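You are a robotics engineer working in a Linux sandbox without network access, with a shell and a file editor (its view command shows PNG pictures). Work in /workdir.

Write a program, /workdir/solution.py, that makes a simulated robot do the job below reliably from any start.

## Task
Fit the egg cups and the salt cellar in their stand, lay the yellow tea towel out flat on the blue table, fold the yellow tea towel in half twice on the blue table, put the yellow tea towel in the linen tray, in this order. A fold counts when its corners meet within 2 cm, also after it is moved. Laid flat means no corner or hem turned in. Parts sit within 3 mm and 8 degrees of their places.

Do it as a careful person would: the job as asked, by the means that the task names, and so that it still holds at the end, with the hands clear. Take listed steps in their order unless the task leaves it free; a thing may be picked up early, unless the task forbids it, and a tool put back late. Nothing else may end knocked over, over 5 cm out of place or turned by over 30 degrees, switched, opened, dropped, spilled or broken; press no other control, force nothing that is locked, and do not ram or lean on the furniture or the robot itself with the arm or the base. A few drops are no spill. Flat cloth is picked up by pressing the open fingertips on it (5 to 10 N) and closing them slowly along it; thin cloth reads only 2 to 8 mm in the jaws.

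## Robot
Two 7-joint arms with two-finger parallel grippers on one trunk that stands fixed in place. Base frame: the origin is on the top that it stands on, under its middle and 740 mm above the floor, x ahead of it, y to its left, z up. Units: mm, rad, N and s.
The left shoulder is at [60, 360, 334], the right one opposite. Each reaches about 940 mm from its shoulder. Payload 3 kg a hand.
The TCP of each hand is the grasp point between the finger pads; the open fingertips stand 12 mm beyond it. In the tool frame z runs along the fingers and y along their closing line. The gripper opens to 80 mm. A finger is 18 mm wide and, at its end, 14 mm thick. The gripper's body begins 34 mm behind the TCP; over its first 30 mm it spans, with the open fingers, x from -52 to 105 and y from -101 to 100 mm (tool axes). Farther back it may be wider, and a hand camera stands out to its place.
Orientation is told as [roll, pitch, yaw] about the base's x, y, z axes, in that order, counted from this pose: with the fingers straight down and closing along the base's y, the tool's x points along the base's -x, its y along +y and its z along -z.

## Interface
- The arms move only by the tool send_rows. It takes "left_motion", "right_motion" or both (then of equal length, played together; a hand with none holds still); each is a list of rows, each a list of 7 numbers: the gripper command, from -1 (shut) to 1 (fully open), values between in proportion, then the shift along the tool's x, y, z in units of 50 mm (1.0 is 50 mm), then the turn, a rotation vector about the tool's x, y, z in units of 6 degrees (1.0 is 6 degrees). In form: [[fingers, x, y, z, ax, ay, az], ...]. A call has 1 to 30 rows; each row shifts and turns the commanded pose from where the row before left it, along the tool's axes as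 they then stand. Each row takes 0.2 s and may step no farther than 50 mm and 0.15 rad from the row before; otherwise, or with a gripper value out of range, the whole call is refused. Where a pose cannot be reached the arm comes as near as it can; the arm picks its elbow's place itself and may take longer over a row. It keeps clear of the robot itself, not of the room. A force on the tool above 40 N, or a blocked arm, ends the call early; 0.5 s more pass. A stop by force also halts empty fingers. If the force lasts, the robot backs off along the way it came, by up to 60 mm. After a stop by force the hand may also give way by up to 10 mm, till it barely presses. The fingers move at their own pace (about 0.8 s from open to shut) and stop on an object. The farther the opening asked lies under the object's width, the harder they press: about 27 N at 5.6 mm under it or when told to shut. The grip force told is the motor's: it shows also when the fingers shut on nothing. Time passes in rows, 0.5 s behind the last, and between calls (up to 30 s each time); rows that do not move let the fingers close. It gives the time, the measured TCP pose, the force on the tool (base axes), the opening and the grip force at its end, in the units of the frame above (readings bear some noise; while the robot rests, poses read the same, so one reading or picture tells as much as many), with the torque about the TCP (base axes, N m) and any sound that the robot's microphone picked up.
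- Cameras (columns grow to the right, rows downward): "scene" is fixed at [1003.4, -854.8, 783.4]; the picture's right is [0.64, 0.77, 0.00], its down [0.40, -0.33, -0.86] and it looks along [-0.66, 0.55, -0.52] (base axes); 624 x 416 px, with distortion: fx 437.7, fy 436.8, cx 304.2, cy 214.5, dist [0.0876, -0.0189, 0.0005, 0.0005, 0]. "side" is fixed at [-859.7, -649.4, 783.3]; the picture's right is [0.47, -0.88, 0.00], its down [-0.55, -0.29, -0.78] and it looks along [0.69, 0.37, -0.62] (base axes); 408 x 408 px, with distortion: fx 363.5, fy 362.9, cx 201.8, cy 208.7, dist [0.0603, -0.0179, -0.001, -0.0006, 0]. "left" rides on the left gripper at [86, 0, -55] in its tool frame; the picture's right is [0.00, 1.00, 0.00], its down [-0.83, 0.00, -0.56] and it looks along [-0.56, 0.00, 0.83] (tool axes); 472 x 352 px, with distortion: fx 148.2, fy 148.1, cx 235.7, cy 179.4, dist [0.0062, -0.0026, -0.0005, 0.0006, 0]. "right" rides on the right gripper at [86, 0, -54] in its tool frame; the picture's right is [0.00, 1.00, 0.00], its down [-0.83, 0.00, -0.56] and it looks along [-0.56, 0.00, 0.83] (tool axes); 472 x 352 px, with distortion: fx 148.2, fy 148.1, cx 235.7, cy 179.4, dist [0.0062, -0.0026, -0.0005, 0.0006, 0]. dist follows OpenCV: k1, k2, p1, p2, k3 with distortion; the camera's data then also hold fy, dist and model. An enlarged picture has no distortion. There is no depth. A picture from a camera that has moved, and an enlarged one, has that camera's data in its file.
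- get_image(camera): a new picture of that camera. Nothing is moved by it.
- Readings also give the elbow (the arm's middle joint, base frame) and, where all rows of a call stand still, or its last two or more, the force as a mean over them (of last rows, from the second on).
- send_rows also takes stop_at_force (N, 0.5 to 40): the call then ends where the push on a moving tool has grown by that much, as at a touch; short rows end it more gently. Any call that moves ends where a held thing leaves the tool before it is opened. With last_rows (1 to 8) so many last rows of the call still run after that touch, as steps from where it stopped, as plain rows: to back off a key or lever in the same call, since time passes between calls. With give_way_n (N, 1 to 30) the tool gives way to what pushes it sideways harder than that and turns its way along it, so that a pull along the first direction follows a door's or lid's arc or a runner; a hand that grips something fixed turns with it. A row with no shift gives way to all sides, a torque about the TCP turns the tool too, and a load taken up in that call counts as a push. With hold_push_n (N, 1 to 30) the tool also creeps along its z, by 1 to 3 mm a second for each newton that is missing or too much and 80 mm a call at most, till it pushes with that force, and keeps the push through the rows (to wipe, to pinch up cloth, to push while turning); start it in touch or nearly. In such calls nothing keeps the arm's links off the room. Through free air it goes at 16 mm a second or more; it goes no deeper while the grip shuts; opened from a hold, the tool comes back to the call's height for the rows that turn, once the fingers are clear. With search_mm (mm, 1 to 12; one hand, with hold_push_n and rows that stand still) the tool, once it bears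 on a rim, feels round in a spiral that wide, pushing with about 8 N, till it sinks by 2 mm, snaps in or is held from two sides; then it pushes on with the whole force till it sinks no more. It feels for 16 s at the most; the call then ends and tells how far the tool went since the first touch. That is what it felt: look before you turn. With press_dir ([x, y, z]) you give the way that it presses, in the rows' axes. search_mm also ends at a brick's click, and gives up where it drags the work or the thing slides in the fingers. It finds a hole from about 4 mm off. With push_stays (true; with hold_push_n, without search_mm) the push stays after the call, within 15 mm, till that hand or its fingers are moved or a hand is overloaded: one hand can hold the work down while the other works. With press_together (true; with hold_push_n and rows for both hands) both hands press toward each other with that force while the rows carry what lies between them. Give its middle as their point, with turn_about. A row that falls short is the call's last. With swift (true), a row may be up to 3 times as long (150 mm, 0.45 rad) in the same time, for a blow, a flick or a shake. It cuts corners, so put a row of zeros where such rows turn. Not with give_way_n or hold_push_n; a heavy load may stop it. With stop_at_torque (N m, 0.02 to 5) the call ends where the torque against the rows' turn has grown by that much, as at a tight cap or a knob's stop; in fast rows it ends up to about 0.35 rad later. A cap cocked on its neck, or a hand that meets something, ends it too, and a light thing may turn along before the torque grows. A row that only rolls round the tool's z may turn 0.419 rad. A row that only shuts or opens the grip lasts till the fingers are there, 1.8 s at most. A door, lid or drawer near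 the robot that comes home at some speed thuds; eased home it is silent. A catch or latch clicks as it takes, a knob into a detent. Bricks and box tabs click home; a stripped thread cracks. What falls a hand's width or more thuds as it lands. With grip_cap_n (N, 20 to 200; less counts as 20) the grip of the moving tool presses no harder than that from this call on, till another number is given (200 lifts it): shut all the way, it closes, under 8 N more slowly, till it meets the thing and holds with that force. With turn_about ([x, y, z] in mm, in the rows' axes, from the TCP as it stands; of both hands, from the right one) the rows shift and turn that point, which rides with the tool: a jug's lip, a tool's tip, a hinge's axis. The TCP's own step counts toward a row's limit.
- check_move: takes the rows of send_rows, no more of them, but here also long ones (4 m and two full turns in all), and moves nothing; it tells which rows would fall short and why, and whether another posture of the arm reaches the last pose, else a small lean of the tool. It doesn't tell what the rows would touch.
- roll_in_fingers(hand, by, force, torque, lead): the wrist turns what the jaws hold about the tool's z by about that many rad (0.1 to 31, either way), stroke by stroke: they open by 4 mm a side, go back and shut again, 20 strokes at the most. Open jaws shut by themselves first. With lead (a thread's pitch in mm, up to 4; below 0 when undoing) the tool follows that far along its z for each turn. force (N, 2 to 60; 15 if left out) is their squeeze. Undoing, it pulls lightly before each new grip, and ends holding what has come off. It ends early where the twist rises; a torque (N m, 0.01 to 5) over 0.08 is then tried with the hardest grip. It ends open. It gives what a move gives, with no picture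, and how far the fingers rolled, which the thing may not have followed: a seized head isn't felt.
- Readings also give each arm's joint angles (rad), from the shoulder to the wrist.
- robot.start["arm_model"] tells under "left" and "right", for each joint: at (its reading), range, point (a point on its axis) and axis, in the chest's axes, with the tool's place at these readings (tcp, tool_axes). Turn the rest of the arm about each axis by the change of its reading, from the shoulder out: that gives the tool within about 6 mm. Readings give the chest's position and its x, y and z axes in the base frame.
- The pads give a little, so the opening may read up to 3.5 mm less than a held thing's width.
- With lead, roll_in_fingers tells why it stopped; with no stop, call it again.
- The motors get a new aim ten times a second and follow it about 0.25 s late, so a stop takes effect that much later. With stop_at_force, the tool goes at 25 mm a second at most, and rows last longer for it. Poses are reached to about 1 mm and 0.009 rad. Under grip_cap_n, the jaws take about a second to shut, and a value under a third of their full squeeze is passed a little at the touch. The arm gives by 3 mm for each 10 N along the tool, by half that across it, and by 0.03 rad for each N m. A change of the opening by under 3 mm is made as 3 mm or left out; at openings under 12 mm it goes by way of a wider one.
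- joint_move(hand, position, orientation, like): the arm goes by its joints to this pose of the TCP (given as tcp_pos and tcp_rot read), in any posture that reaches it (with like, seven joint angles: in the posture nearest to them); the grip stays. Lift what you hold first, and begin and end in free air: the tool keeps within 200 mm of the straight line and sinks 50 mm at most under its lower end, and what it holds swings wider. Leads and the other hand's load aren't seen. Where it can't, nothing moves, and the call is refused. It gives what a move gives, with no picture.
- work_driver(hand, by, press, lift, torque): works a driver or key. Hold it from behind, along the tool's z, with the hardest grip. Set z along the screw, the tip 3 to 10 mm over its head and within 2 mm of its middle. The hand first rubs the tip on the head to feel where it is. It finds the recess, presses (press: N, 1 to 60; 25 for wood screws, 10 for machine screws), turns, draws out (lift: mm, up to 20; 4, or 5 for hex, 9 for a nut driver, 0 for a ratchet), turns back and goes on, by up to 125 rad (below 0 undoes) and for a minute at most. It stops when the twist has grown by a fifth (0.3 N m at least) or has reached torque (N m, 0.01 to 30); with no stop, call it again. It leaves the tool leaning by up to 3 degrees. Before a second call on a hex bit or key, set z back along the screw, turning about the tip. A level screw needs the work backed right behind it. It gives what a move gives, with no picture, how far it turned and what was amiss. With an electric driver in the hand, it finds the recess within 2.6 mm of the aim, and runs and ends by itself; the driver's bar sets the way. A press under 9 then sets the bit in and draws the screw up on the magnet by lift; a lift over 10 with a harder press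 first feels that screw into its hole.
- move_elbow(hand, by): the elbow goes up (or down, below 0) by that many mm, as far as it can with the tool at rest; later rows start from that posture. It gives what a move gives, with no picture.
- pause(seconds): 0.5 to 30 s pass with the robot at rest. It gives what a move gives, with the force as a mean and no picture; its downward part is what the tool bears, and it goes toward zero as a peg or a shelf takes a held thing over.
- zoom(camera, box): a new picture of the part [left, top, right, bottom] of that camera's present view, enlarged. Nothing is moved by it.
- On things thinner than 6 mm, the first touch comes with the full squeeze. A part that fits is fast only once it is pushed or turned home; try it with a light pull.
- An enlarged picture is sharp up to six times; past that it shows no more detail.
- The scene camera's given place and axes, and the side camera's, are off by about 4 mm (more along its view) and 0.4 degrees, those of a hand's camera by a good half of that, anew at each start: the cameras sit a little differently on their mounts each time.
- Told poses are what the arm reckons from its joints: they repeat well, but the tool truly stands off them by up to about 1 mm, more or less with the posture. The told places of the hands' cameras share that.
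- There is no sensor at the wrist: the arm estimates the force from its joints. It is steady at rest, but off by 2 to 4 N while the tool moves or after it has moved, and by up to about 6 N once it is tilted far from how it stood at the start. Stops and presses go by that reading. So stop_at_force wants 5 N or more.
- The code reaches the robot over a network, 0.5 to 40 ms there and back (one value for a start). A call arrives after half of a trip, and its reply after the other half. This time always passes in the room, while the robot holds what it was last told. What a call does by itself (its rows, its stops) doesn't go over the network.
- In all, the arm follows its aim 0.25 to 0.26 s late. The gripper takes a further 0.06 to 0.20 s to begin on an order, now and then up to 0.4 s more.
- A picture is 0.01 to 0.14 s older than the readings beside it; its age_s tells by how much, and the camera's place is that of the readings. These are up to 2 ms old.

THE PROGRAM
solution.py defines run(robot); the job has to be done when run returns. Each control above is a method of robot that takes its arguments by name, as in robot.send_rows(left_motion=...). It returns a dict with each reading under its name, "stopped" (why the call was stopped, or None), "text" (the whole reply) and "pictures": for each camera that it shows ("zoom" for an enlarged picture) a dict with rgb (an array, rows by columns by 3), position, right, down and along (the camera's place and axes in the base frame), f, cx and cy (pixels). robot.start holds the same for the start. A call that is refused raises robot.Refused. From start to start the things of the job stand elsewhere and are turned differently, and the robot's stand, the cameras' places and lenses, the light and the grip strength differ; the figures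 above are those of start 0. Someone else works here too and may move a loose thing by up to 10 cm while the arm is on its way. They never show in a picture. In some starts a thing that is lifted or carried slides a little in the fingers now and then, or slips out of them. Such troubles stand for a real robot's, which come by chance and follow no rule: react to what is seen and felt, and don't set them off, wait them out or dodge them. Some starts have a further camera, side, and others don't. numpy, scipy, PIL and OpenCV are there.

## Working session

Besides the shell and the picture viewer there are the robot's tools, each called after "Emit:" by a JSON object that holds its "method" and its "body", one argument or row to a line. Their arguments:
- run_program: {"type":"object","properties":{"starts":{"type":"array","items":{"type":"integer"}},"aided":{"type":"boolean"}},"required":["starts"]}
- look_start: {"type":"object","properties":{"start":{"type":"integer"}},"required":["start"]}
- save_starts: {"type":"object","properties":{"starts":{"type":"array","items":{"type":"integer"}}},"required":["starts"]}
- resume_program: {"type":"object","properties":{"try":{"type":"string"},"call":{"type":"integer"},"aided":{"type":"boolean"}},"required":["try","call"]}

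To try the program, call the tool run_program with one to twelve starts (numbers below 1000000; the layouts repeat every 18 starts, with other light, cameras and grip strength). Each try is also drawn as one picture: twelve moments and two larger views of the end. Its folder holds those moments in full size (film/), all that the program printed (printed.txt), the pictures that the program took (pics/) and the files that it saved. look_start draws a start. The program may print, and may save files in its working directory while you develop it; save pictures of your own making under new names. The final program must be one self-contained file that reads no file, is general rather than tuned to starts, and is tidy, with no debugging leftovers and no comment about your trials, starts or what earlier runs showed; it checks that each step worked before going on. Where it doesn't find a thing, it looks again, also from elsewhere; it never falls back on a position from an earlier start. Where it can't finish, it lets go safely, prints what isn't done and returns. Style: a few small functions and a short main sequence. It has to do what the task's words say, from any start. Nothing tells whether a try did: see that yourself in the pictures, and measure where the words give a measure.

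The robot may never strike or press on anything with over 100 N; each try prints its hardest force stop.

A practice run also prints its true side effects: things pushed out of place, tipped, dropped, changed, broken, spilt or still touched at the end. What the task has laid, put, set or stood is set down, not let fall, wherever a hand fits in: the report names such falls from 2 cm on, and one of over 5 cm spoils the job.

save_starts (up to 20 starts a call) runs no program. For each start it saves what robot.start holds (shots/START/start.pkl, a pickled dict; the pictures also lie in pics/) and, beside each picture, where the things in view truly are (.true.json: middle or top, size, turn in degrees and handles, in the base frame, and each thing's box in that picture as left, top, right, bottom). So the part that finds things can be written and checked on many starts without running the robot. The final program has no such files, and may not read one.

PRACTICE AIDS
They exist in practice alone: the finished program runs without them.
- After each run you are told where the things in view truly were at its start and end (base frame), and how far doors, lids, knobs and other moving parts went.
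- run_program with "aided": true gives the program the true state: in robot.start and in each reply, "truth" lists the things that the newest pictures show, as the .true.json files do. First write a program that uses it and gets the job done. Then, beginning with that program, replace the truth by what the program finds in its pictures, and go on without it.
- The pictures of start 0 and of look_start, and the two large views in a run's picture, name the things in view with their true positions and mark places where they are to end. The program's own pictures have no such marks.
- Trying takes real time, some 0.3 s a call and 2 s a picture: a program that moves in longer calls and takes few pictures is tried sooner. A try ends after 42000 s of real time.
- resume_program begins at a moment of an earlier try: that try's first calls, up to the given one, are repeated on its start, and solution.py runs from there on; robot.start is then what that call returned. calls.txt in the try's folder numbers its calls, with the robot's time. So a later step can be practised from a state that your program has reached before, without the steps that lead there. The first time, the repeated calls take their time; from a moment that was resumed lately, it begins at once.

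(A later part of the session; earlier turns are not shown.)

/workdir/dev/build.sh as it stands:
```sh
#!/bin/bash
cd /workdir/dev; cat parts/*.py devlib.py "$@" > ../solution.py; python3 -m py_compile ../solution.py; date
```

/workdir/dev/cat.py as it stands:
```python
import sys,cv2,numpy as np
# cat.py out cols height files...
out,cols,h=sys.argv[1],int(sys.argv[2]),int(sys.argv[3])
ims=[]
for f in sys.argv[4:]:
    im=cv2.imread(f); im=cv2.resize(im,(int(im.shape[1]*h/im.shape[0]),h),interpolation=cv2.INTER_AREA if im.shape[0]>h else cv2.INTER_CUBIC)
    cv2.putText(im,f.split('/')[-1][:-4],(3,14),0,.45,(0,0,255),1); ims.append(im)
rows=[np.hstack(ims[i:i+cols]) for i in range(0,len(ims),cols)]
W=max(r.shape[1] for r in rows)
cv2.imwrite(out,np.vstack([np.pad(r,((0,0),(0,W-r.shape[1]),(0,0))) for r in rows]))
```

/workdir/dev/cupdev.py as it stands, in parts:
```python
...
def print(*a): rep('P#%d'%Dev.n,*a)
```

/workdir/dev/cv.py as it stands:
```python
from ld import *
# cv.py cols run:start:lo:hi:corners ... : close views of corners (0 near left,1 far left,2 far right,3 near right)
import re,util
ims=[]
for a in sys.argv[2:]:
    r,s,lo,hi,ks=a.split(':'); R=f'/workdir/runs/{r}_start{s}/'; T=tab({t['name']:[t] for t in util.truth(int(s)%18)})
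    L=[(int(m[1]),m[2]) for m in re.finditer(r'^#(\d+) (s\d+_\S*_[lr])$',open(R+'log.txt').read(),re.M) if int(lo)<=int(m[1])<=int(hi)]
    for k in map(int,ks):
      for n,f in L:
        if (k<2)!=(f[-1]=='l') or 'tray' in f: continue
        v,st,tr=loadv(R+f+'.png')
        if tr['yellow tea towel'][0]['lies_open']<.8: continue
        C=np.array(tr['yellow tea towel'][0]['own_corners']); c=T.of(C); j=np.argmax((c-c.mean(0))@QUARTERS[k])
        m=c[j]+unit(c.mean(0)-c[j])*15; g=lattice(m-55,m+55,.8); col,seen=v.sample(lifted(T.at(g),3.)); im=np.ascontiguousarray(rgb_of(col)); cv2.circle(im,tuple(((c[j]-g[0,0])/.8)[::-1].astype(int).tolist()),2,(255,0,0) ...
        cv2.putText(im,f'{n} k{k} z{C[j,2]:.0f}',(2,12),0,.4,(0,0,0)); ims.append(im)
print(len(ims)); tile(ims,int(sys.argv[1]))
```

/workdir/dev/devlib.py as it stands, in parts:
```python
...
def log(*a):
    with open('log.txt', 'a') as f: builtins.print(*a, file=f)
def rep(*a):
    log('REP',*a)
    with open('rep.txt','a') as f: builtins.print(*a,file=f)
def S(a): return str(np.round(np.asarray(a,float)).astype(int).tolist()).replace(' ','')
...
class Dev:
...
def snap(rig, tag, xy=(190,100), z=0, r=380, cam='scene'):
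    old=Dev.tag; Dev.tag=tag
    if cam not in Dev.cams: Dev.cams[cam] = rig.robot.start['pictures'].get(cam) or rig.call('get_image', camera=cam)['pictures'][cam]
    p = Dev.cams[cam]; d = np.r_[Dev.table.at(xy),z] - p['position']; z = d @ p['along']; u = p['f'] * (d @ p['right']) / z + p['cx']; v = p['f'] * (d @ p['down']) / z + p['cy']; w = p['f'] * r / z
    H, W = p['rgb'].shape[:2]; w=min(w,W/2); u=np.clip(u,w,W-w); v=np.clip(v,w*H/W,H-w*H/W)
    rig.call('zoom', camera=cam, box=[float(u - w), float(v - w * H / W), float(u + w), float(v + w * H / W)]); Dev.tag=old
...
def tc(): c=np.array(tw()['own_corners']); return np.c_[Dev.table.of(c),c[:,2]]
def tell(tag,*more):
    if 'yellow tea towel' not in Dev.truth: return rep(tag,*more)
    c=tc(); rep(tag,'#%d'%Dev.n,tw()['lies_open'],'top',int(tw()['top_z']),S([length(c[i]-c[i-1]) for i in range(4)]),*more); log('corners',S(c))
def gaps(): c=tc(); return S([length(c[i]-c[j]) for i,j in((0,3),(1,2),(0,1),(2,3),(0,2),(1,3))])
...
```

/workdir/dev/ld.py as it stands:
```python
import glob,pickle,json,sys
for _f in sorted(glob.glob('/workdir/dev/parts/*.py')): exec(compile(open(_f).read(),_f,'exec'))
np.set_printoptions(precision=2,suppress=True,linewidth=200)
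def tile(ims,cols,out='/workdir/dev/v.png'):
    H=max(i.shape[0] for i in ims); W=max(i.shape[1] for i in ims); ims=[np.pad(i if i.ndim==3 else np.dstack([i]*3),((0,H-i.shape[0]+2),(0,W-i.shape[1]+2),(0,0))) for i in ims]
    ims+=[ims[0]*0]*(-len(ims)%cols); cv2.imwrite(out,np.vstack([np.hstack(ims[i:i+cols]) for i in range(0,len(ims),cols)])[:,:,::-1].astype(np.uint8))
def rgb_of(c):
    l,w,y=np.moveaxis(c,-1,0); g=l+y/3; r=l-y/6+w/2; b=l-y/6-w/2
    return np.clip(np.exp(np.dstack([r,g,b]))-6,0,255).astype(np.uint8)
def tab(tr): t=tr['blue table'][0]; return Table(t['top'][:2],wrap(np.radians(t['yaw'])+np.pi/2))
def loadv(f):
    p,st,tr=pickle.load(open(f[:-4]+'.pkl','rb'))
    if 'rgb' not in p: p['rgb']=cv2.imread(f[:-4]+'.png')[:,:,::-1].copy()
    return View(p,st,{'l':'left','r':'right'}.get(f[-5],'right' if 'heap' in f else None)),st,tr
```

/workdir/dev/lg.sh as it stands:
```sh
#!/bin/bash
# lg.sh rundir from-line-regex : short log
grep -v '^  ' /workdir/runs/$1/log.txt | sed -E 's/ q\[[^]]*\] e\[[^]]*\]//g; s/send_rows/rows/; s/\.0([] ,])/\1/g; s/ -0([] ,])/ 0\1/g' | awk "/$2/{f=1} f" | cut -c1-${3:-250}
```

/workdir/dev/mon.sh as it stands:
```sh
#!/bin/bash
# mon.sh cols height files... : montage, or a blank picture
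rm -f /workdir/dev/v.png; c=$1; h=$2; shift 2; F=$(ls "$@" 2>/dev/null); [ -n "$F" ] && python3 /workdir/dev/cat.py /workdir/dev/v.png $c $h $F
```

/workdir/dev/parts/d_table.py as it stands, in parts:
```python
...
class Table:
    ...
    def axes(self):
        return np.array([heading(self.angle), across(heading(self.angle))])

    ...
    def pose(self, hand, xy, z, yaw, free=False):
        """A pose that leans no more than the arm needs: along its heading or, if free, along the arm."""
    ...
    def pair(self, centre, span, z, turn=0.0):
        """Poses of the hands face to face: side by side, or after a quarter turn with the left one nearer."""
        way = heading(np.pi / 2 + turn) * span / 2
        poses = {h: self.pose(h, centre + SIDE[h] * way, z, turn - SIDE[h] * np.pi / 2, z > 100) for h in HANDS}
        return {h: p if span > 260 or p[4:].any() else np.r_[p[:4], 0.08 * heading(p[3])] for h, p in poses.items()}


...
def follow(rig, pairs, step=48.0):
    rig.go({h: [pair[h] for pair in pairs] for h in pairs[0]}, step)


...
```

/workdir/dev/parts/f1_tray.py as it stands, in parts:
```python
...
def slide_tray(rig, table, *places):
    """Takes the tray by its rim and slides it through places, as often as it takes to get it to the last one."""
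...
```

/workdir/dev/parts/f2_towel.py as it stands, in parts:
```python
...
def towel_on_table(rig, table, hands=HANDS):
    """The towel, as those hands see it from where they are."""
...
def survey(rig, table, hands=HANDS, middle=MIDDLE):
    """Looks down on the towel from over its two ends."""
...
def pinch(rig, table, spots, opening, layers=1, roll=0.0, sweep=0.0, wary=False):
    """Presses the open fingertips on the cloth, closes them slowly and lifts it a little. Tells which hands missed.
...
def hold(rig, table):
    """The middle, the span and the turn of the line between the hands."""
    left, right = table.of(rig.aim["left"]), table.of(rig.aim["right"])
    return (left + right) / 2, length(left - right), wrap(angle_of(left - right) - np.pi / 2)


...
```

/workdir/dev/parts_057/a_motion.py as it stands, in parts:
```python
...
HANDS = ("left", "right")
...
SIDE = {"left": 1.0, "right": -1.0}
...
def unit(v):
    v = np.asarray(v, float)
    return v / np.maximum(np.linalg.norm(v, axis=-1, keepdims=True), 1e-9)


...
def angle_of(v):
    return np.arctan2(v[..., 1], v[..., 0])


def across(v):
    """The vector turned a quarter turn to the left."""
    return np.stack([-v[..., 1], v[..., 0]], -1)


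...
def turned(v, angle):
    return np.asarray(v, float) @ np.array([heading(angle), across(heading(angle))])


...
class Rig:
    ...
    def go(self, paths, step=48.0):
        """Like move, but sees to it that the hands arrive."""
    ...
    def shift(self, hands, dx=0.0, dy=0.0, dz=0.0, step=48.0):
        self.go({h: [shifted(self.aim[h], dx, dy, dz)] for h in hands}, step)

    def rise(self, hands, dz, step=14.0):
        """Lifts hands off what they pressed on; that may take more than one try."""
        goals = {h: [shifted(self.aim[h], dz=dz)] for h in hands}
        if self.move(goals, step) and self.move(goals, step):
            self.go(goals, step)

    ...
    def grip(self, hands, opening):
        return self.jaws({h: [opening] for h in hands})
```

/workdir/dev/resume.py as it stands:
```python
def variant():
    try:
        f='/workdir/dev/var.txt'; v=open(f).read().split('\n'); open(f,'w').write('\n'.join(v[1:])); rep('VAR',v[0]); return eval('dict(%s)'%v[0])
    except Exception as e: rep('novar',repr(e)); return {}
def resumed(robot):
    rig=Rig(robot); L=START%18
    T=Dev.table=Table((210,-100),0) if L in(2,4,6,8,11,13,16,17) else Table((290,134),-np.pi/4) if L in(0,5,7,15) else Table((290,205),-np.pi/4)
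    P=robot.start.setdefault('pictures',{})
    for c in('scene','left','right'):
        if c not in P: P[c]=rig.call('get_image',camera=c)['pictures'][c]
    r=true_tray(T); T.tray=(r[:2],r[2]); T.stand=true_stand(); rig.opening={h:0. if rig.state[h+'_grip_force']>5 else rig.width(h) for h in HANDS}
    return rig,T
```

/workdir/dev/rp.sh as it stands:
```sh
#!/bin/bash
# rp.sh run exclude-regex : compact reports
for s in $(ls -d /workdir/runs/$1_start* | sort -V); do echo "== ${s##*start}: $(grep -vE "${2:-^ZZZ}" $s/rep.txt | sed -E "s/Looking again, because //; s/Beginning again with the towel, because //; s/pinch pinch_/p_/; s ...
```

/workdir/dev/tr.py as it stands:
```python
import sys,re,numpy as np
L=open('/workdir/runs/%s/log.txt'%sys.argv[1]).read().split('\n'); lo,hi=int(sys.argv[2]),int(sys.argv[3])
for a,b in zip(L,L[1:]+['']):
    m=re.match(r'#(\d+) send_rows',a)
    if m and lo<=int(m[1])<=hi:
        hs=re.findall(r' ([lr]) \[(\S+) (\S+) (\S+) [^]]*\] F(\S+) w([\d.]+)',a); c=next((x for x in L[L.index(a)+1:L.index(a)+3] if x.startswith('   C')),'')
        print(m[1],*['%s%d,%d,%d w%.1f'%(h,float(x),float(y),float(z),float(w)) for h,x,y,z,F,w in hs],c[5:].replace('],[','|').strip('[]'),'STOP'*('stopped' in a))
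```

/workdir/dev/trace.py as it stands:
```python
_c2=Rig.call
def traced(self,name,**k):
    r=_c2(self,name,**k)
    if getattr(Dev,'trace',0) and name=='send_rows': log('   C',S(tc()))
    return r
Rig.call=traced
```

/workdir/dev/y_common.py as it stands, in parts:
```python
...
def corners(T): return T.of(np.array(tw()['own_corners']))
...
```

```bash
cd /workdir/dev; ./rp.sh 061 ZZZ 110; python3 tr.py 061_start115 54 180 | uniq -f3 | cut -c1-110; ./mon.sh 3 330 ../runs/061_start115/s*{ridge,regrip,loaded}*.png
```

```text
== 115: F#6 z[8,2,1,1] off[2,8,3,4] tip[6,11,0,2] m3 ;mid err [-0.1,-3.0] [-2.2,-2.1];!50 N  #14 pinch_middle;pmid l2.6/31 r2.3/30;sv#29 A0.45 [361,217,360,219] m6;FOLD1 [9,11,353,350,347,356];pfol l2.6/13;sv#63 A0.27 [260,179,261,183] m6;FOLD2 [3,12,6,9,9,9] [[0,-1,-2],[6,0,-1],[-4,0,6],[-3,1,-3]];AT 64 [[198,196],[377,178],[349,-82],[167,-62]];tray #81 [24,68,90];sv#85 A0.27;[[198,196],[377,177],[349,-82],[166,-61]];regrip 3.6 0.0;LOADED #97 0.24 top 45 [3,5,11,8] [3,11,5,8,10,7];
55 l131,25,220 w2.6 r353,20,220 w5.0 382,9,60|381,18,56|381,24,70|379,9,64 
56 l430,182,219 w2.6 r429,-42,220 w4.6 416,-70,59|425,-69,55|438,-71,70|413,-69,64 
57 l210,182,21 w3.0 r208,-41,24 w5.3 342,-78,2|348,-77,3|338,-79,10|339,-76,1 
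58 l210,182,21 w24.1 r207,-40,26 w24.1 341,-78,2|347,-77,3|337,-77,10|338,-76,1 
59 l210,182,51 w24.1 r208,-41,51 w24.1 341,-78,2|347,-77,3|337,-77,10|338,-76,1 
60 l210,182,129 w24.1 r208,-42,130 w24.1 341,-78,2|347,-77,3|337,-77,10|338,-76,1 
61 l189,316,299 w24.1 r188,-115,299 w24.1 341,-78,2|347,-77,3|337,-77,10|338,-76,1 
67 r198,-150,170 w24.1 340,-78,2|347,-77,3|337,-77,10|337,-76,1 
83 l189,314,302 w19.8 r190,-114,300 w24.1 340,-78,2|347,-77,3|337,-77,10|337,-76,1 
86 l207,182,101 w43.9 r207,-41,99 w43.9 341,-78,2|347,-77,3|337,-77,10|338,-76,1 
87 l206,182,22 w43.9 r207,-40,22 w43.9 341,-78,2|347,-77,3|337,-77,10|338,-76,1 
89 l206,182,22 w3.6 r207,-40,22 w0.0 343,-76,2|350,-76,3|340,-76,10|340,-76,1 
90 l169,179,75 w3.6 r169,-45,74 w0.0 338,-42,2|344,-40,3|335,-42,10|335,-42,1 
91 l109,180,85 w3.6 r109,-45,84 w0.0 314,-1,2|319,4,3|311,0,10|311,0,1 
92 l9,180,70 w3.6 r8,-44,70 w0.0 258,62,2|262,67,3|255,61,10|256,61,1 
93 l-30,181,45 w3.6 r-30,-45,45 w0.0 213,73,2|216,79,2|209,73,5|210,71,1 
94 l-48,181,28 w3.6 r-49,-45,27 w0.0 200,76,1|199,81,1|193,74,8|197,74,1 
95 l-48,181,28 w23.8 r-48,-45,27 w24.1 200,76,1|199,81,1|193,74,8|197,74,1 
96 l-48,181,128 w23.8 r-48,-44,128 w24.1 200,76,1|199,81,1|193,74,8|197,74,1 
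```

View /workdir/dev/v.png

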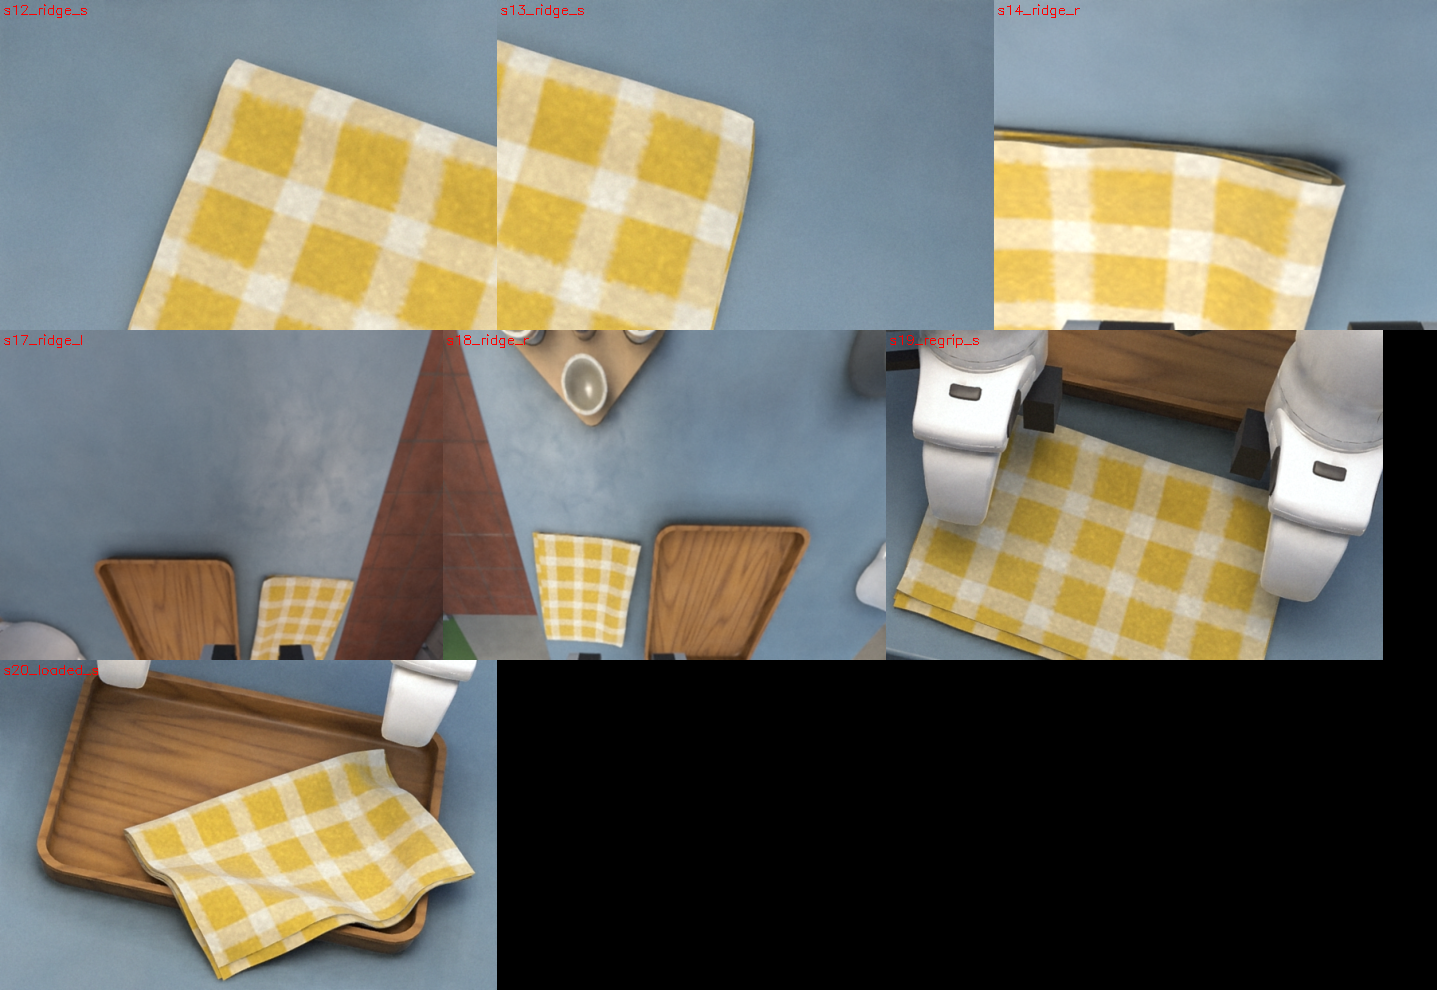

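```bash
cd /workdir/dev; cat > e40.py <<'E'
@guarded
def run(robot):
    rig,T=resumed(robot); rig.camera_error=dict(left=np.array([-4.2,.1]),right=np.array([1.7,1.])); V=variant()
    patch=towel_on_table(rig,T); Dev.trace=1; table=T
    along = unit(patch.corners[3] - patch.corners[0]); inward = across(along); spots = {}
    for h, corner, inset in zip(HANDS, patch.corners[[0, 3]], V.get('ins',(26, -14))):
        point = corner + along * inset
        beside = patch.edge[abs((patch.edge - point) @ along) < 10]
        spots[h] = (point + inward * (((beside - point) @ inward).min() + V.get('d',13)), inward)
    rig.go({h: [table.pose(h, spots[h][0], 130, angle_of(along * SIDE[h]))] for h in HANDS})
    pinch(rig, table, spots, V.get('o',42.0), layers=4, roll=V.get('roll',0.09), sweep=V.get('sw',-1.5))
    snap(rig,'regrip',(200,70),10,180)
    centre,angle=T.tray; span=hold(rig,T)[1]+2
    for inward,z in ((-140,75),(-80,85),(20,70),(60,45),(78,28)): follow(rig,[T.pair(centre+turned((-6.,inward),angle),span,z,angle-np.pi/2)],20.)
    rig.grip(HANDS,24.); rig.rise(HANDS,100); snap(rig,'loaded',T.tray[0],0,220); tell('LOADED',gaps())
E
printf 'sw=-1.5\nsw=-1.0,d=8,ins=(26,-40)\n' > var.txt; ./build.sh cupdev.py clothdev.py resume.py trace.py e40.py
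```

```text
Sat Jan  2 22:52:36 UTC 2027
```

Emit:
{"method": "resume_program", "body": {
  "try": "061_start115",
  "call": 394,
  "aided": true
}}

```text
start 115: the program ran to its end; ended at 669 s after 19 calls; force stops 1, the hardest at 50 N; side effects: drying towel is still touched; picture: runs/062_start115/film.png
truly, at the start (base frame, mm): egg cup stand middle [238.0, -251.0, 8.0], turned -89.0 degrees; banded egg cup middle [-16.0, -155.0, 26.0], turned 48.0 degrees; banded egg cup middle [132.0, -134.0, 26.0], turned 50.0 degrees; banded egg cup middle [337.0, -92.0, 26.0], turned -60.0 degrees; banded egg cup middle [78.0, -209.0, 26.0], turned -65.0 degrees; blue salt cellar middle [414.0, -118.0, 35.0], turned 86.0 degrees; yellow tea towel middle [-417.0, -422.0, 23.0], its own corners [[-261.0, -449.0, 1.0], [-377.0, -443.0, 1.0], [-454.0, -329.0, 24.0], [-500.0, -543.0, 1.0]], 25% lying open; linen tray inside top [625.0, 361.0, 5.0], turned -117.0 degrees
truly, at the end (base frame, mm): egg cup stand middle [241.0, -248.0, 8.0], turned -89.0 degrees; banded egg cup middle [279.0, -207.0, 34.0], turned 3.0 degrees; banded egg cup middle [202.0, -289.0, 34.0], turned 171.0 degrees; banded egg cup middle [281.0, -288.0, 34.0], turned -150.0 degrees; banded egg cup middle [199.0, -208.0, 34.0], turned -50.0 degrees; blue salt cellar middle [241.0, -248.0, 43.0], turned 116.0 degrees; yellow tea towel middle [471.0, 34.0, 20.0], its own corners [[410.0, -81.0, 2.0], [414.0, -87.0, 2.0], [405.0, -74.0, 8.0], [409.0, -77.0, 1.0]], 18% lying open; blue table top [290.0, 134.0, 0.0], turned -135.0 degrees; linen tray inside top [354.0, 166.0, 5.0], turned -45.0 degrees; linen tray middle [354.0, 166.0, 15.0], turned 135.0 degrees
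```

Emit:
{"method": "resume_program", "body": {
  "try": "061_start115",
  "call": 394,
  "aided": true
}}

```text
start 115: the program ran to its end; ended at 673 s after 26 calls; force stops 2, the hardest at 47 N; side effects: drying towel is still touched; picture: runs/063_start115/film.png
truly, at the start (base frame, mm): egg cup stand middle [238.0, -251.0, 8.0], turned -89.0 degrees; banded egg cup middle [-16.0, -155.0, 26.0], turned 48.0 degrees; banded egg cup middle [132.0, -134.0, 26.0], turned 50.0 degrees; banded egg cup middle [337.0, -92.0, 26.0], turned -60.0 degrees; banded egg cup middle [78.0, -209.0, 26.0], turned -65.0 degrees; blue salt cellar middle [414.0, -118.0, 35.0], turned 86.0 degrees; yellow tea towel middle [-417.0, -422.0, 23.0], its own corners [[-261.0, -449.0, 1.0], [-377.0, -443.0, 1.0], [-454.0, -329.0, 24.0], [-500.0, -543.0, 1.0]], 25% lying open; linen tray inside top [625.0, 361.0, 5.0], turned -117.0 degrees
truly, at the end (base frame, mm): egg cup stand middle [241.0, -248.0, 8.0], turned -89.0 degrees; banded egg cup middle [279.0, -207.0, 34.0], turned 3.0 degrees; banded egg cup middle [202.0, -289.0, 34.0], turned 171.0 degrees; banded egg cup middle [281.0, -288.0, 34.0], turned -150.0 degrees; banded egg cup middle [199.0, -208.0, 34.0], turned -50.0 degrees; blue salt cellar middle [241.0, -248.0, 43.0], turned 116.0 degrees; yellow tea towel middle [476.0, 27.0, 13.0], its own corners [[511.0, -115.0, 2.0], [517.0, -115.0, 3.0], [508.0, -106.0, 10.0], [508.0, -113.0, 1.0]], 23% lying open; blue table top [290.0, 134.0, 0.0], turned -135.0 degrees; linen tray inside top [354.0, 164.0, 5.0], turned -45.0 degrees; linen tray middle [354.0, 164.0, 15.0], turned 135.0 degrees
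```

```bash
cd /workdir/dev; for r in 062 063; do ./rp.sh $r ZZZ 110; python3 tr.py ${r}_start115 0 180 | uniq -f5 | cut -c1-110; done; ./mon.sh 4 280 ../runs/06[23]_start115/s*{regrip,loaded}*.png
```

```text
== 115: VAR sw=-1.5;p l4.0/10 r5.0/20;EXC #19 Trouble('stopped in row 1 (left hand): the arm was blocked (arm near the other arm); the commanded pos;
6 l208,168,130 w19.8 r178,-49,130 w24.1 340,-78,2|347,-77,3|337,-77,10|337,-76,1 
14 l241,164,15 w11.9 r209,-51,21 w5.6 357,-83,2|363,-81,3|347,-84,10|353,-81,1 
15 l241,164,18 w9.6 r209,-52,22 w5.6 357,-83,2|363,-81,3|347,-83,10|353,-81,1 
16 l240,165,55 w4.0 r209,-52,61 w5.0 344,-83,2|349,-81,3|331,-81,11|340,-81,1 
18 l158,119,59 w4.0 r140,-1,64 w4.0 238,-67,2|245,-69,2|229,-66,8|234,-65,1 
19 l158,119,59 w4.0 r140,-1,64 w4.0 238,-67,2|245,-69,2|229,-66,8|234,-65,1 STOP
== 115: VAR sw=-1.0,d=8,ins=(26,-40);!46 N  #9 ;p l3.6/31 rX;!47 N  #26 ;EXC #26 Trouble('stopped in row 9 (left hand): the force on the tool passed its limit at 47 N (the readings ar;
6 l203,169,128 w19.8 r176,-23,129 w24.1 340,-78,2|347,-77,3|337,-77,10|337,-76,1 
9 l203,169,30 w41.9 r176,-21,43 w41.9 340,-78,2|347,-77,3|337,-77,10|337,-76,1 STOP
10 l203,169,28 w41.9 r176,-21,43 w41.9 340,-78,2|347,-77,3|337,-77,10|337,-76,1 
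22 l225,166,15 w7.9 r197,-24,41 w0.0 340,-78,2|345,-77,3|335,-77,10|335,-77,1 
23 l225,167,16 w4.0 r197,-24,44 w0.0 338,-78,2|345,-77,3|335,-77,10|335,-77,1 
24 l224,167,55 w3.6 r197,-24,83 w0.0 335,-74,2|342,-74,3|331,-69,10|332,-74,1 
26 l112,119,57 w3.6 r108,28,82 w0.0 333,-20,2|337,-16,3|325,-16,10|330,-21,1 STOP
```

View /workdir/dev/v.png

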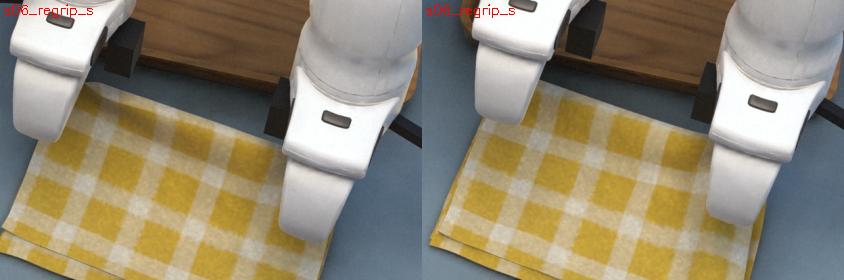

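```bash
cd /workdir/dev; sed -i 's/wrap(np.radians(t\[.yaw.\])-T.angle+np.pi\/2,T.tray\[1\] if T.tray else 0,np.pi)/wrap(np.radians(t["yaw"])-T.angle+np.pi\/2,T.tray[1] if T.tray else 0.7,np.pi)/' clothdev.py; cat > e40.py <<'E'
def rel(): c=tc(); return S(c[:,0]-c[3,0])+S(c[:,1]-c[3,1])+' x%d z%d'%(c[3,0],c[2,2])
@guarded
def run(robot):
    rig,T=resumed(robot); rig.camera_error=dict(left=np.array([-4.2,.1]),right=np.array([1.7,1.])); table=T
    slide_tray(rig,T,np.array([-25.,60.,1.68]))
    for V in eval(open('/workdir/dev/var.txt').read()):
        patch=survey(rig,T); rep('\n',V,rel())
        along = unit(patch.corners[3] - patch.corners[0]); inward = across(along); spots = {}
        for h, corner, inset in zip(HANDS, patch.corners[[0, 3]], V.get('ins',(22, -30))):
            point = corner + along * inset
            beside = patch.edge[abs((patch.edge - point) @ along) < 10]
            spots[h] = (point + inward * (((beside - point) @ inward).min() + V.get('d',13)), inward)
        rig.go({h: [table.pose(h, spots[h][0], 130, angle_of(along * SIDE[h]))] for h in HANDS}); Dev.trace=1
        pinch(rig, table, spots, V.get('o',42.0), layers=3, roll=V.get('roll',0.09), sweep=V.get('sw',-1.5)); rep('up',rel())
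        rig.shift(HANDS,*-25*T.axes[0],step=12.); rep('drawn',rel()); rig.shift(HANDS,*-8*T.axes[0],-30,step=12.); Dev.trace=0
        rig.grip(HANDS,24.); rig.rise(HANDS,30)
E
echo '[dict(sw=-1.,d=9,roll=.09),dict(sw=-1.5,d=13,roll=.05),dict(sw=-1.25,d=7,o=36.,roll=.13)]' > var.txt; ./build.sh cupdev.py clothdev.py resume.py trace.py e40.py
```

```text
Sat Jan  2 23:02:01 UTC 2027
```

Emit:
{"method": "resume_program", "body": {
  "try": "061_start115",
  "call": 394,
  "aided": true
}}

```text
start 115: the program ran to its end; ended at 754 s after 82 calls; force stops 1, the hardest at 52 N; side effects: none; picture: runs/064_start115/film.png
truly, at the start (base frame, mm): egg cup stand middle [238.0, -251.0, 8.0], turned -89.0 degrees; banded egg cup middle [-16.0, -155.0, 26.0], turned 48.0 degrees; banded egg cup middle [132.0, -134.0, 26.0], turned 50.0 degrees; banded egg cup middle [337.0, -92.0, 26.0], turned -60.0 degrees; banded egg cup middle [78.0, -209.0, 26.0], turned -65.0 degrees; blue salt cellar middle [414.0, -118.0, 35.0], turned 86.0 degrees; yellow tea towel middle [-417.0, -422.0, 23.0], its own corners [[-261.0, -449.0, 1.0], [-377.0, -443.0, 1.0], [-454.0, -329.0, 24.0], [-500.0, -543.0, 1.0]], 25% lying open; linen tray inside top [625.0, 361.0, 5.0], turned -117.0 degrees
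truly, at the end (base frame, mm): egg cup stand middle [241.0, -248.0, 8.0], turned -89.0 degrees; banded egg cup middle [279.0, -207.0, 34.0], turned 3.0 degrees; banded egg cup middle [202.0, -289.0, 34.0], turned 171.0 degrees; banded egg cup middle [281.0, -288.0, 34.0], turned -150.0 degrees; banded egg cup middle [199.0, -208.0, 34.0], turned -50.0 degrees; blue salt cellar middle [241.0, -248.0, 43.0], turned 116.0 degrees; yellow tea towel middle [480.0, 31.0, 4.0], its own corners [[455.0, -116.0, 2.0], [460.0, -118.0, 3.0], [444.0, -109.0, 10.0], [453.0, -113.0, 1.0]], 26% lying open; blue table top [290.0, 134.0, 0.0], turned -135.0 degrees; linen tray inside top [310.0, 191.0, 5.0], turned -38.0 degrees; linen tray middle [310.0, 191.0, 15.0], turned 142.0 degrees
```

```bash
cd /workdir/dev; for r in 064; do ./rp.sh $r '^sv' 110; python3 tr.py ${r}_start115 0 180 | grep -B1 -E 'w[0-9]\.' | grep '|' | uniq -f5 | cut -c1-100|head -12; done
```

```text
== 115: tray #15 [-28,57,96];; {'sw': -1.0, 'd': 9, 'roll': 0.09} [3,9,-1,0][-1,-1,-1,0] x337 z10;p l3.6/31 r4.3/31;up [4,11,1,0][-1,1,0,0] x336 z10;drawn [3,10,1,0][-1,0,0,0] x312 z10;; {'sw': -1.5, 'd': 13, 'roll': 0.05} [4,10,1,0][-2,0,0,0] x312 z10;p l11.9/25 r4.3/31;up [3,10,-8,0][-1,0,-4,0] x319 z10;drawn [4,10,-8,0][-1,0,-4,0] x293 z10;; {'sw': -1.25, 'd': 7, 'o': 36.0, 'roll': 0.13} [3,9,-9,0][-1,1,-4,0] x295 z10;!52 N  #63 ;p l4.3/30 rX;up [3,9,-10,0][-1,1,-3,0] x293 z10;drawn [4,8,-9,0][-1,1,-4,0] x290 z10;
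28 l204,173,15 w41.9 r177,-32,14 w41.9 340,-78,2|347,-77,3|337,-77,10|337,-76,1 
29 l225,170,16 w7.3 r196,-32,19 w4.6 345,-77,2|351,-76,3|342,-76,11|342,-75,1 
30 l225,170,18 w6.6 r196,-33,19 w4.6 345,-77,2|352,-75,3|342,-76,11|342,-76,1 
31 l225,170,55 w3.6 r198,-35,54 w4.3 340,-74,2|347,-72,3|338,-73,10|337,-73,1 
32 l199,170,55 w3.6 r172,-35,54 w4.3 316,-73,2|323,-71,3|314,-71,10|313,-71,1 
33 l192,170,27 w3.6 r165,-35,24 w4.3 316,-74,2|323,-71,3|314,-71,10|313,-71,1 
48 l172,174,14 w41.6 r155,-33,14 w42.2 316,-73,2|322,-71,3|314,-71,10|312,-71,1 
49 l203,171,15 w12.5 r186,-34,15 w6.3 327,-76,2|333,-74,3|323,-75,10|323,-76,1 
50 l203,171,16 w12.2 r186,-34,17 w4.6 328,-76,2|335,-74,3|316,-78,10|326,-75,1 
51 l203,170,54 w11.9 r187,-35,55 w4.3 322,-76,2|329,-74,3|311,-78,10|319,-74,1 
52 l178,170,54 w11.9 r161,-36,55 w4.3 297,-75,2|304,-74,3|286,-78,10|294,-74,1 
53 l170,171,24 w11.9 r153,-35,24 w4.3 297,-75,2|304,-73,3|286,-78,10|294,-74,1 
```

```bash
cd /workdir/dev; python3 - <<'E'
import re,glob
for d in sorted(glob.glob('/workdir/runs/05[78]_start*'))+['/workdir/runs/064_start115']:
    L=open(d+'/log.txt').read().split('\n'); L=[l for l in L if l.startswith(('#','>>'))]; tag=''
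    for i,l in enumerate(L):
        if l.startswith('>>') and 'travel' not in l and l!='>> pinch': tag=l[3:]
        m=re.search(r'stopped in row (\d+) \((\w)\w+ hand\): the force on the tool passed its limit at (\d+)',l)
        if m and 'tray' not in tag:
            g=lambda l:(lambda k:k and 'z%s ln%d F%s w%s'%(k[1],(float(k[2])**2+float(k[3])**2)**.5,k[4],k[5]))(re.search(r' %s \[\S+ \S+ (\S+) \S+ (\S+) (\S+)\] F(\S+) w([\d.]+)'%m[2],l))
            print(d[-3:],l.split()[0],tag[:11],m[2],'row',m[1],m[3],'|',g(L[i-1]),'>',g(l))
E
```

```text
156 #462 pinch_middl l row 5 51 | z14.4 ln0 F[-1,1,3] w57.8 > z14.3 ln0 F[0,2,4] w17.6
156 #816 pinch_middl l row 1 58 | z14.9 ln0 F[1,2,0] w57.5 > z15.1 ln0 F[0,3,2] w57.5
156 #818 pinch_middl l row 1 50 | z14.5 ln0 F[2,2,1] w2.7 > z14.2 ln0 F[-3,3,14] w2.7
157 #377 pinch_corne l row 3 44 | z15.6 ln29 F[0,0,6] w50.2 > z15.6 ln29 F[0,-4,12] w29.7
157 #379 pinch_corne l row 1 60 | z15.7 ln29 F[1,-2,12] w29.7 > z17.7 ln29 F[0,0,1] w25.7
157 #380 pinch_corne r row 1 43 | z17.6 ln33 F[-1,0,2] w26.7 > z16.8 ln33 F[-1,1,0] w26.7
158 #666 pinch_middl l row 1 55 | z14.6 ln0 F[0,0,1] w58.1 > z13.8 ln0 F[-1,1,7] w48.0
158 #668 pinch_middl l row 1 62 | z14.2 ln0 F[0,0,1] w48.0 > z14.6 ln0 F[0,-1,0] w40.7
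158 #669 pinch_middl l row 1 49 | z14.6 ln0 F[0,-1,0] w40.7 > z13.8 ln0 F[0,-1,4] w40.7
158 #726 lay_hanging r row 1 40 | z26.4 ln4 F[4,-1,33] w4.0 > z27.5 ln4 F[0,-2,7] w4.0
159 #153 fetch_towel r row 1 56 | z15.4 ln5 F[7,-2,23] w55.8 > z15.8 ln5 F[0,-1,4] w56.0
159 #534 press_corne r row 1 46 | z13.5 ln0 F[1,-2,2] w0.0 > z13.7 ln0 F[3,-2,2] w0.0
159 #557 pinch_middl l row 1 49 | z14.0 ln0 F[-1,-1,7] w57.9 > z15.4 ln0 F[2,0,1] w58.0
160 #352 stretch l row 1 54 | z16.4 ln33 F[-2,-3,9] w29.3 > z17.1 ln33 F[-3,-3,4] w29.5
161 #378 pinch_corne r row 1 40 | z17.2 ln28 F[1,-1,6] w50.4 > z17.0 ln28 F[0,2,3] w49.6
161 #408 press_corne r row 1 58 | z16.7 ln35 F[0,0,12] w0.0 > z17.9 ln34 F[-1,2,2] w0.0
162 #291 pinch_corne r row 8 46 | z13.8 ln1 F[-2,-3,6] w50.1 > z14.2 ln1 F[0,3,2] w2.1
162 #439 stretch r row 1 48 | z14.1 ln0 F[-4,-1,12] w29.8 > z14.1 ln0 F[-2,0,4] w29.6
162 #487 stretch r row 1 47 | z13.9 ln0 F[-2,-2,8] w29.8 > z13.9 ln0 F[-1,1,5] w29.6
162 #521 pinch_corne r row 5 56 | z13.4 ln1 F[0,0,6] w49.9 > z15.0 ln1 F[-2,0,2] w15.2
162 #522 pinch_corne r row 1 58 | z15.0 ln1 F[-2,0,2] w15.2 > z14.9 ln1 F[-2,1,0] w15.2
162 #571 pinch_middl l row 2 55 | z13.8 ln0 F[-7,4,34] w57.9 > z14.9 ln0 F[1,0,3] w42.1
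162 #573 pinch_middl l row 2 58 | z14.7 ln0 F[1,2,3] w42.1 > z14.1 ln0 F[-1,0,3] w31.7
162 #588 pinch_middl l row 1 80 | z14.3 ln0 F[0,0,2] w57.4 > z13.9 ln0 F[-4,2,15] w47.7
162 #589 pinch_middl l row 1 50 | z13.9 ln0 F[-4,2,15] w47.7 > z13.8 ln0 F[-2,1,11] w48.0
163 #201 fetch_towel r row 3 53 | z14.5 ln0 F[0,-1,6] w57.0 > z14.6 ln0 F[1,2,5] w31.9
163 #462 pinch_corne r row 1 72 | z14.1 ln1 F[-8,-4,36] w50.2 > z15.4 ln0 F[3,3,3] w47.8
163 #874 pinch_middl l row 1 50 | z13.7 ln0 F[0,1,33] w58.1 > z14.0 ln0 F[-2,0,10] w58.1
164 #203 pinch_tip r row 4 47 | z14.1 ln1 F[2,-2,3] w49.8 > z14.4 ln1 F[2,-3,8] w24.8
164 #246 stretch l row 1 53 | z16.2 ln29 F[0,5,14] w30.0 > z16.9 ln29 F[1,0,-1] w30.0
165 #182 fetch_towel r row 2 40 | z12.1 ln0 F[0,0,8] w56.1 > z12.1 ln0 F[0,1,2] w38.9
165 #184 fetch_towel r row 7 45 | z12.1 ln0 F[-1,2,5] w38.9 > z11.8 ln0 F[1,0,0] w3.3
165 #405 pinch_middl l row 1 54 | z14.6 ln0 F[0,2,1] w58.1 > z14.5 ln0 F[0,0,1] w58.1
166 #399 pinch_corne r row 7 52 | z13.5 ln1 F[-1,0,4] w50.2 > z14.2 ln1 F[0,0,2] w2.9
166 #433 press_corne l row 1 57 | z16.4 ln37 F[2,-1,4] w0.0 > z17.8 ln37 F[0,-1,1] w0.0
166 #445 pinch_middl l row 1 52 | z14.2 ln0 F[2,-1,4] w58.0 > z14.8 ln0 F[2,-1,2] w58.0
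167 #179 fetch_towel r row 2 57 | z16.1 ln9 F[0,-1,2] w55.8 > z16.1 ln9 F[1,1,4] w39.0
167 #182 fetch_towel r row 8 47 | z15.5 ln9 F[3,0,11] w37.8 > z16.0 ln9 F[1,-1,14] w4.3
167 #372 pinch_corne r row 4 56 | z13.8 ln1 F[2,-2,7] w49.9 > z14.5 ln1 F[1,0,2] w27.3
167 #375 pinch_corne r row 4 46 | z13.8 ln1 F[1,0,7] w27.3 > z14.0 ln1 F[0,0,4] w15.6
167 #651 pinch_corne r row 2 48 | z13.7 ln15 F[18,-13,-8] w32.8 > z14.3 ln15 F[6,-4,-2] w25.7
167 #682 survey r row 1 40 | z14.9 ln10 F[-2,0,9] w61.6 > z15.2 ln10 F[1,0,1] w56.9
167 #709 pinch_corne r row 5 58 | z13.9 ln1 F[0,-1,6] w49.9 > z14.3 ln1 F[0,1,4] w17.2
167 #711 pinch_corne r row 3 46 | z14.2 ln1 F[0,1,8] w17.2 > z14.3 ln1 F[0,0,4] w14.0
167 #739 pinch_middl l row 1 57 | z13.7 ln0 F[-3,2,7] w58.5 > z14.6 ln0 F[0,-1,1] w58.5
167 #896 pinch_middl l row 2 62 | z14.0 ln0 F[-1,-1,1] w58.1 > z14.3 ln0 F[-1,-1,0] w42.1
167 #897 pinch_middl l row 1 62 | z14.3 ln0 F[-1,-1,0] w42.1 > z14.8 ln0 F[-1,-2,0] w42.1
115 #87 pinch_corne r row 4 50 | z12.6 ln1 F[-2,-1,4] w50.2 > z14.2 ln1 F[-2,0,0] w24.4
115 #90 pinch_corne r row 1 53 | z13.5 ln1 F[-2,-1,0] w24.4 > z13.7 ln2 F[-2,0,0] w21.4
115 #93 pinch_corne r row 2 52 | z13.0 ln2 F[-1,1,2] w21.4 > z13.7 ln2 F[1,2,0] w18.2
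115 #110 stretch r row 1 53 | z13.8 ln0 F[0,0,0] w29.4 > z13.3 ln0 F[-1,-1,2] w29.7
115 #63 survey r row 4 52 | z45.4 ln7 F[-4,-3,8] w36.0 > z44.5 ln5 F[-3,-1,5] w36.3
```

```bash
cd /workdir/dev; for a in 159:625 165:559; do ./lg.sh 057_start${a%:*} "^#${a#*:} " 105 | grep -E '^(#|REP|tip)' | grep -v move_elbo | awk '!/rows/ || !/ 1[3-9](\.[0-9])? /' | head -22 | sed -E 's/ t [0-9.]+//; s/\.[0-9]([] ])/\1/g'; done; ./mon.sh 4 260 $(ls ../runs/057_start159/s*hold_corners_r.png ../runs/057_start165/s*hold_corners_r.png | sort -V | awk -F/ '{a[$3]=$0} END{for(k in a)print a[k]}') ../runs/057_start165/film/1[12]*.png
```

```text
#625 s86__r
REP sv#625 A0.28
#626 rows r [230 -260 330 90 -4 -28] F[1,-1,1] w39.6/0 
tip [368,198]
REP e235 a102
#627 rows l [349 184 131 -86 -0 -0] F[0,-2,0] w49.5/0 
#628 rows l [350 183 101 -86 -0 -0] F[0,-1,2] w49.5/0 
#629 rows l [350 183 42 -86 -1 -0] F[0,-1,0] w49.5/0 
#635 rows l [350 183 57 -86 -1 -0] F[0,-1,1] w12.7/31 
REP ptip l12.7/31
#636 rows l [350 183 150 -86 -0 -0] F[1,-1,0] w12.7/32 
#637 rows l [231 -38 671 -57 11 -0] F[-1,-1,-2] w12.7/32 
#638 rows l [130 351 339 -57 0 -0] F[0,-2,0] w12.9/32 
#640 s87_hold_corners_r
tip [116,266]
REP e10 a101
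#641 rows r [93 276 129 101 -1 7] F[0,0,-2] w49.7/0 
#642 rows r [93 276 99 101 -1 7] F[2,-2,-2] w49.7/0 
#643 rows r [93 276 42 102 -3 11] F[1,1,-1] w49.7/0 
#652 rows r [93 276 55 102 -4 11] F[1,-2,-3] w2.3/28 
REP ptip r2.3/28
#653 rows r [93 276 119 102 -1 7] F[3,-2,-2] w2.3/27 
#559 s87__r
REP sv#559 A0.26
#560 rows r [230 -259 329 90 0 -12] F[-1,0,-1] w39.6/0 
tip [372,202]
REP e244 a117
#561 rows l [352 187 130 -85 -0 0] F[0,1,0] w49.8/0 
#562 rows l [352 188 100 -85 0 0] F[1,0,1] w49.8/0 
#563 rows l [351 187 41 -85 -1 -0] F[1,-1,2] w49.8/0 
#568 rows l [353 187 20 -85 -1 0] F[-2,1,9] w6.3/18 
#569 rows l [351 187 55 -85 -1 -0] F[0,2,1] w4.3/36 
REP ptip l4.3/36
#570 rows l [351 187 150 -85 -0 -0] F[1,1,1] w4.3/36 
#571 rows l [229 -40 671 -57 3 0] F[-2,0,0] w4.3/36 
#572 rows l [128 350 340 -57 0 0] F[1,0,-1] w4.3/36 
#573 rows r [189 20 300 90 0 0] F[1,1,0] w39.6/0 
#574 s88_hold_corners_r
REP P#574 Beginning again with the towel, because the towel is not to be seen
#577 joint_mov r [696 -720 424 -15 -0 -6] F[0,1,1] w39.6/0 
#578 joint_mov r [-30 -849 460 -120 0 -0] F[1,0,1] w39.6/0 
#579 rows l [199 99 330 -89 -0 -4] F[1,0,-1] w4.3/36 
#580 rows l [87 100 120 -90 0 -4] F[1,1,0] w4.3/36 
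#581 rows l [88 100 46 -90 0 -0] F[1,0,2] w4.3/35 
```

View /workdir/dev/v.png

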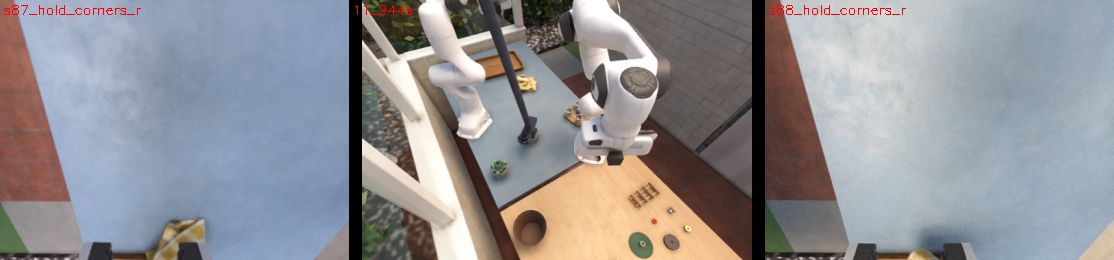

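```bash
cd /workdir/dev; cat > t23.py <<'E'
import re,glob,sys,numpy as np
R=[]
for d in sorted(sum([glob.glob('/workdir/runs/%s_start*'%r) for r in sys.argv[1:]],[])):
    for m in re.finditer(r'^F#(\d+) z(\S+) off(\S+) tip(\S+) m(\d+) ?(FLAT)?',open(d+'/rep.txt').read(),re.M):
        for k,(z,o,t) in enumerate(zip(*[eval(m[i]) for i in(2,3,4)])): R.append((k,z,o,t,int(m[5]),int(d[-3:]),int(m[1])))
R=np.array(R); R=R[R[:,4]<12]
for k in range(4):
    r=R[R[:,0]==k]; good=(r[:,2]<=9)&(r[:,1]<=9); bad=(r[:,2]>13)|(r[:,1]>14)
    print(k,'good',np.bincount(np.minimum(r[good,3],15),minlength=16),'bad',np.bincount(np.minimum(r[bad,3],15),minlength=16),'mid',(~good&~bad).sum())
print('missed bad',R[((R[:,2]>13)|(R[:,1]>14))&(R[:,3]<10)].tolist())
print('false alarm',R[(R[:,2]<=7)&(R[:,1]<=7)&(R[:,3]>=8)][:,[5,6,0,3]].tolist())
E
python3 t23.py 057
```

```text
0 good [0 0 4 1 3 3 5 6 6 6 1 2 5 0 1 1] bad [0 1 1 0 0 0 2 1 1 4 0 2 1 1 1 5] mid 16
1 good [ 0  0  5  6 10  8 14  5  1  1  2  2  0  0  0  0] bad [0 2 1 3 1 1 1 1 0 0 0 0 0 1 0 4] mid 11
2 good [ 1  0  2  8 14 16  6  4  3  4  0  1  0  0  0  0] bad [0 0 0 0 0 0 0 0 0 1 0 0 2 1 1 8] mid 8
3 good [0 3 6 4 7 8 1 3 3 3 0 0 0 0 0 0] bad [0 0 0 0 0 0 0 3 2 1 0 2 0 0 1 7] mid 26
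missed bad [[0, 16, 11, 9, 6, 156, 696], [1, 1, 16, 7, 6, 156, 696], [0, 18, 14, 7, 7, 156, 808], [3, 19, 5, 7, 7, 156, 808], [0, 16, 7, 8, 10, 157, 349], [1, 19, 1, 1, 10, 157, 349], [1, 3, 23, 4, 9, 158, 484], [1, 3, 22, 3, 7, 158, 503], [1, 0, 26, 2, 6, 158, 553], [0, 1, 15, 1, 7, 158, 583], [1, 1, 21, 3, 7, 158, 583], [0, 1, 15, 2, 5, 158, 602], [1, 1, 21, 3, 5, 158, 602], [0, 15, 24, 9, 8, 158, 635], [1, 15, 14, 6, 8, 158, 635], [3, 19, 12, 7, 8, 158, 635], [0, 9, 21, 6, 8, 158, 657], [1, 14, 16, 5, 8, 158, 657], [0, 15, 6, 9, 6, 159, 386], [0, 18, 11, 6, 6, 159, 527], [3, 18, 14, 8, 5, 159, 548], [3, 17, 11, 7, 7, 162, 446], [2, 19, 12, 9, 6, 163, 618], [3, 18, 4, 9, 5, 164, 255], [0, 15, 12, 9, 6, 164, 292], [3, 15, 7, 8, 7, 167, 597], [1, 1, 18, 1, 11, 167, 612]]
false alarm [[156, 364, 0, 8], [158, 484, 2, 9], [158, 503, 2, 8], [161, 302, 0, 12], [161, 321, 0, 11], [161, 324, 0, 9], [161, 395, 0, 9], [161, 415, 0, 9], [162, 345, 3, 9], [162, 395, 0, 15], [162, 415, 1, 9], [162, 446, 1, 8], [162, 493, 1, 10], [163, 596, 0, 8], [163, 618, 0, 8], [163, 743, 0, 9], [163, 800, 3, 9], [163, 820, 1, 11], [163, 820, 3, 8], [165, 303, 2, 8], [167, 394, 2, 9], [167, 414, 2, 9], [167, 731, 2, 8], [167, 832, 3, 8], [167, 865, 0, 9]]
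```

```bash
cd /workdir/dev; python3 cv.py 10 057:158:502:503:1 057:158:552:553:1 057:158:601:602:01 057:158:656:657:01 057:161:301:302:0 057:161:320:321:0 057:161:394:395:0 057:162:394:395:0 057:162:492:493:1 057:163:742:743:0 057:163:819:820:13 057:167:393:394:2 057:156:807:808:03 057:159:547:548:03 057:164:254:255:3 057:164:291:292:0 057:163:617:618:2 057:162:445:446:3 057:157:348:349:01 057:167:611:612:1 057:156:695:696:01 057:167:864:865:0 057:162:344:345:3
```

```text
30
```

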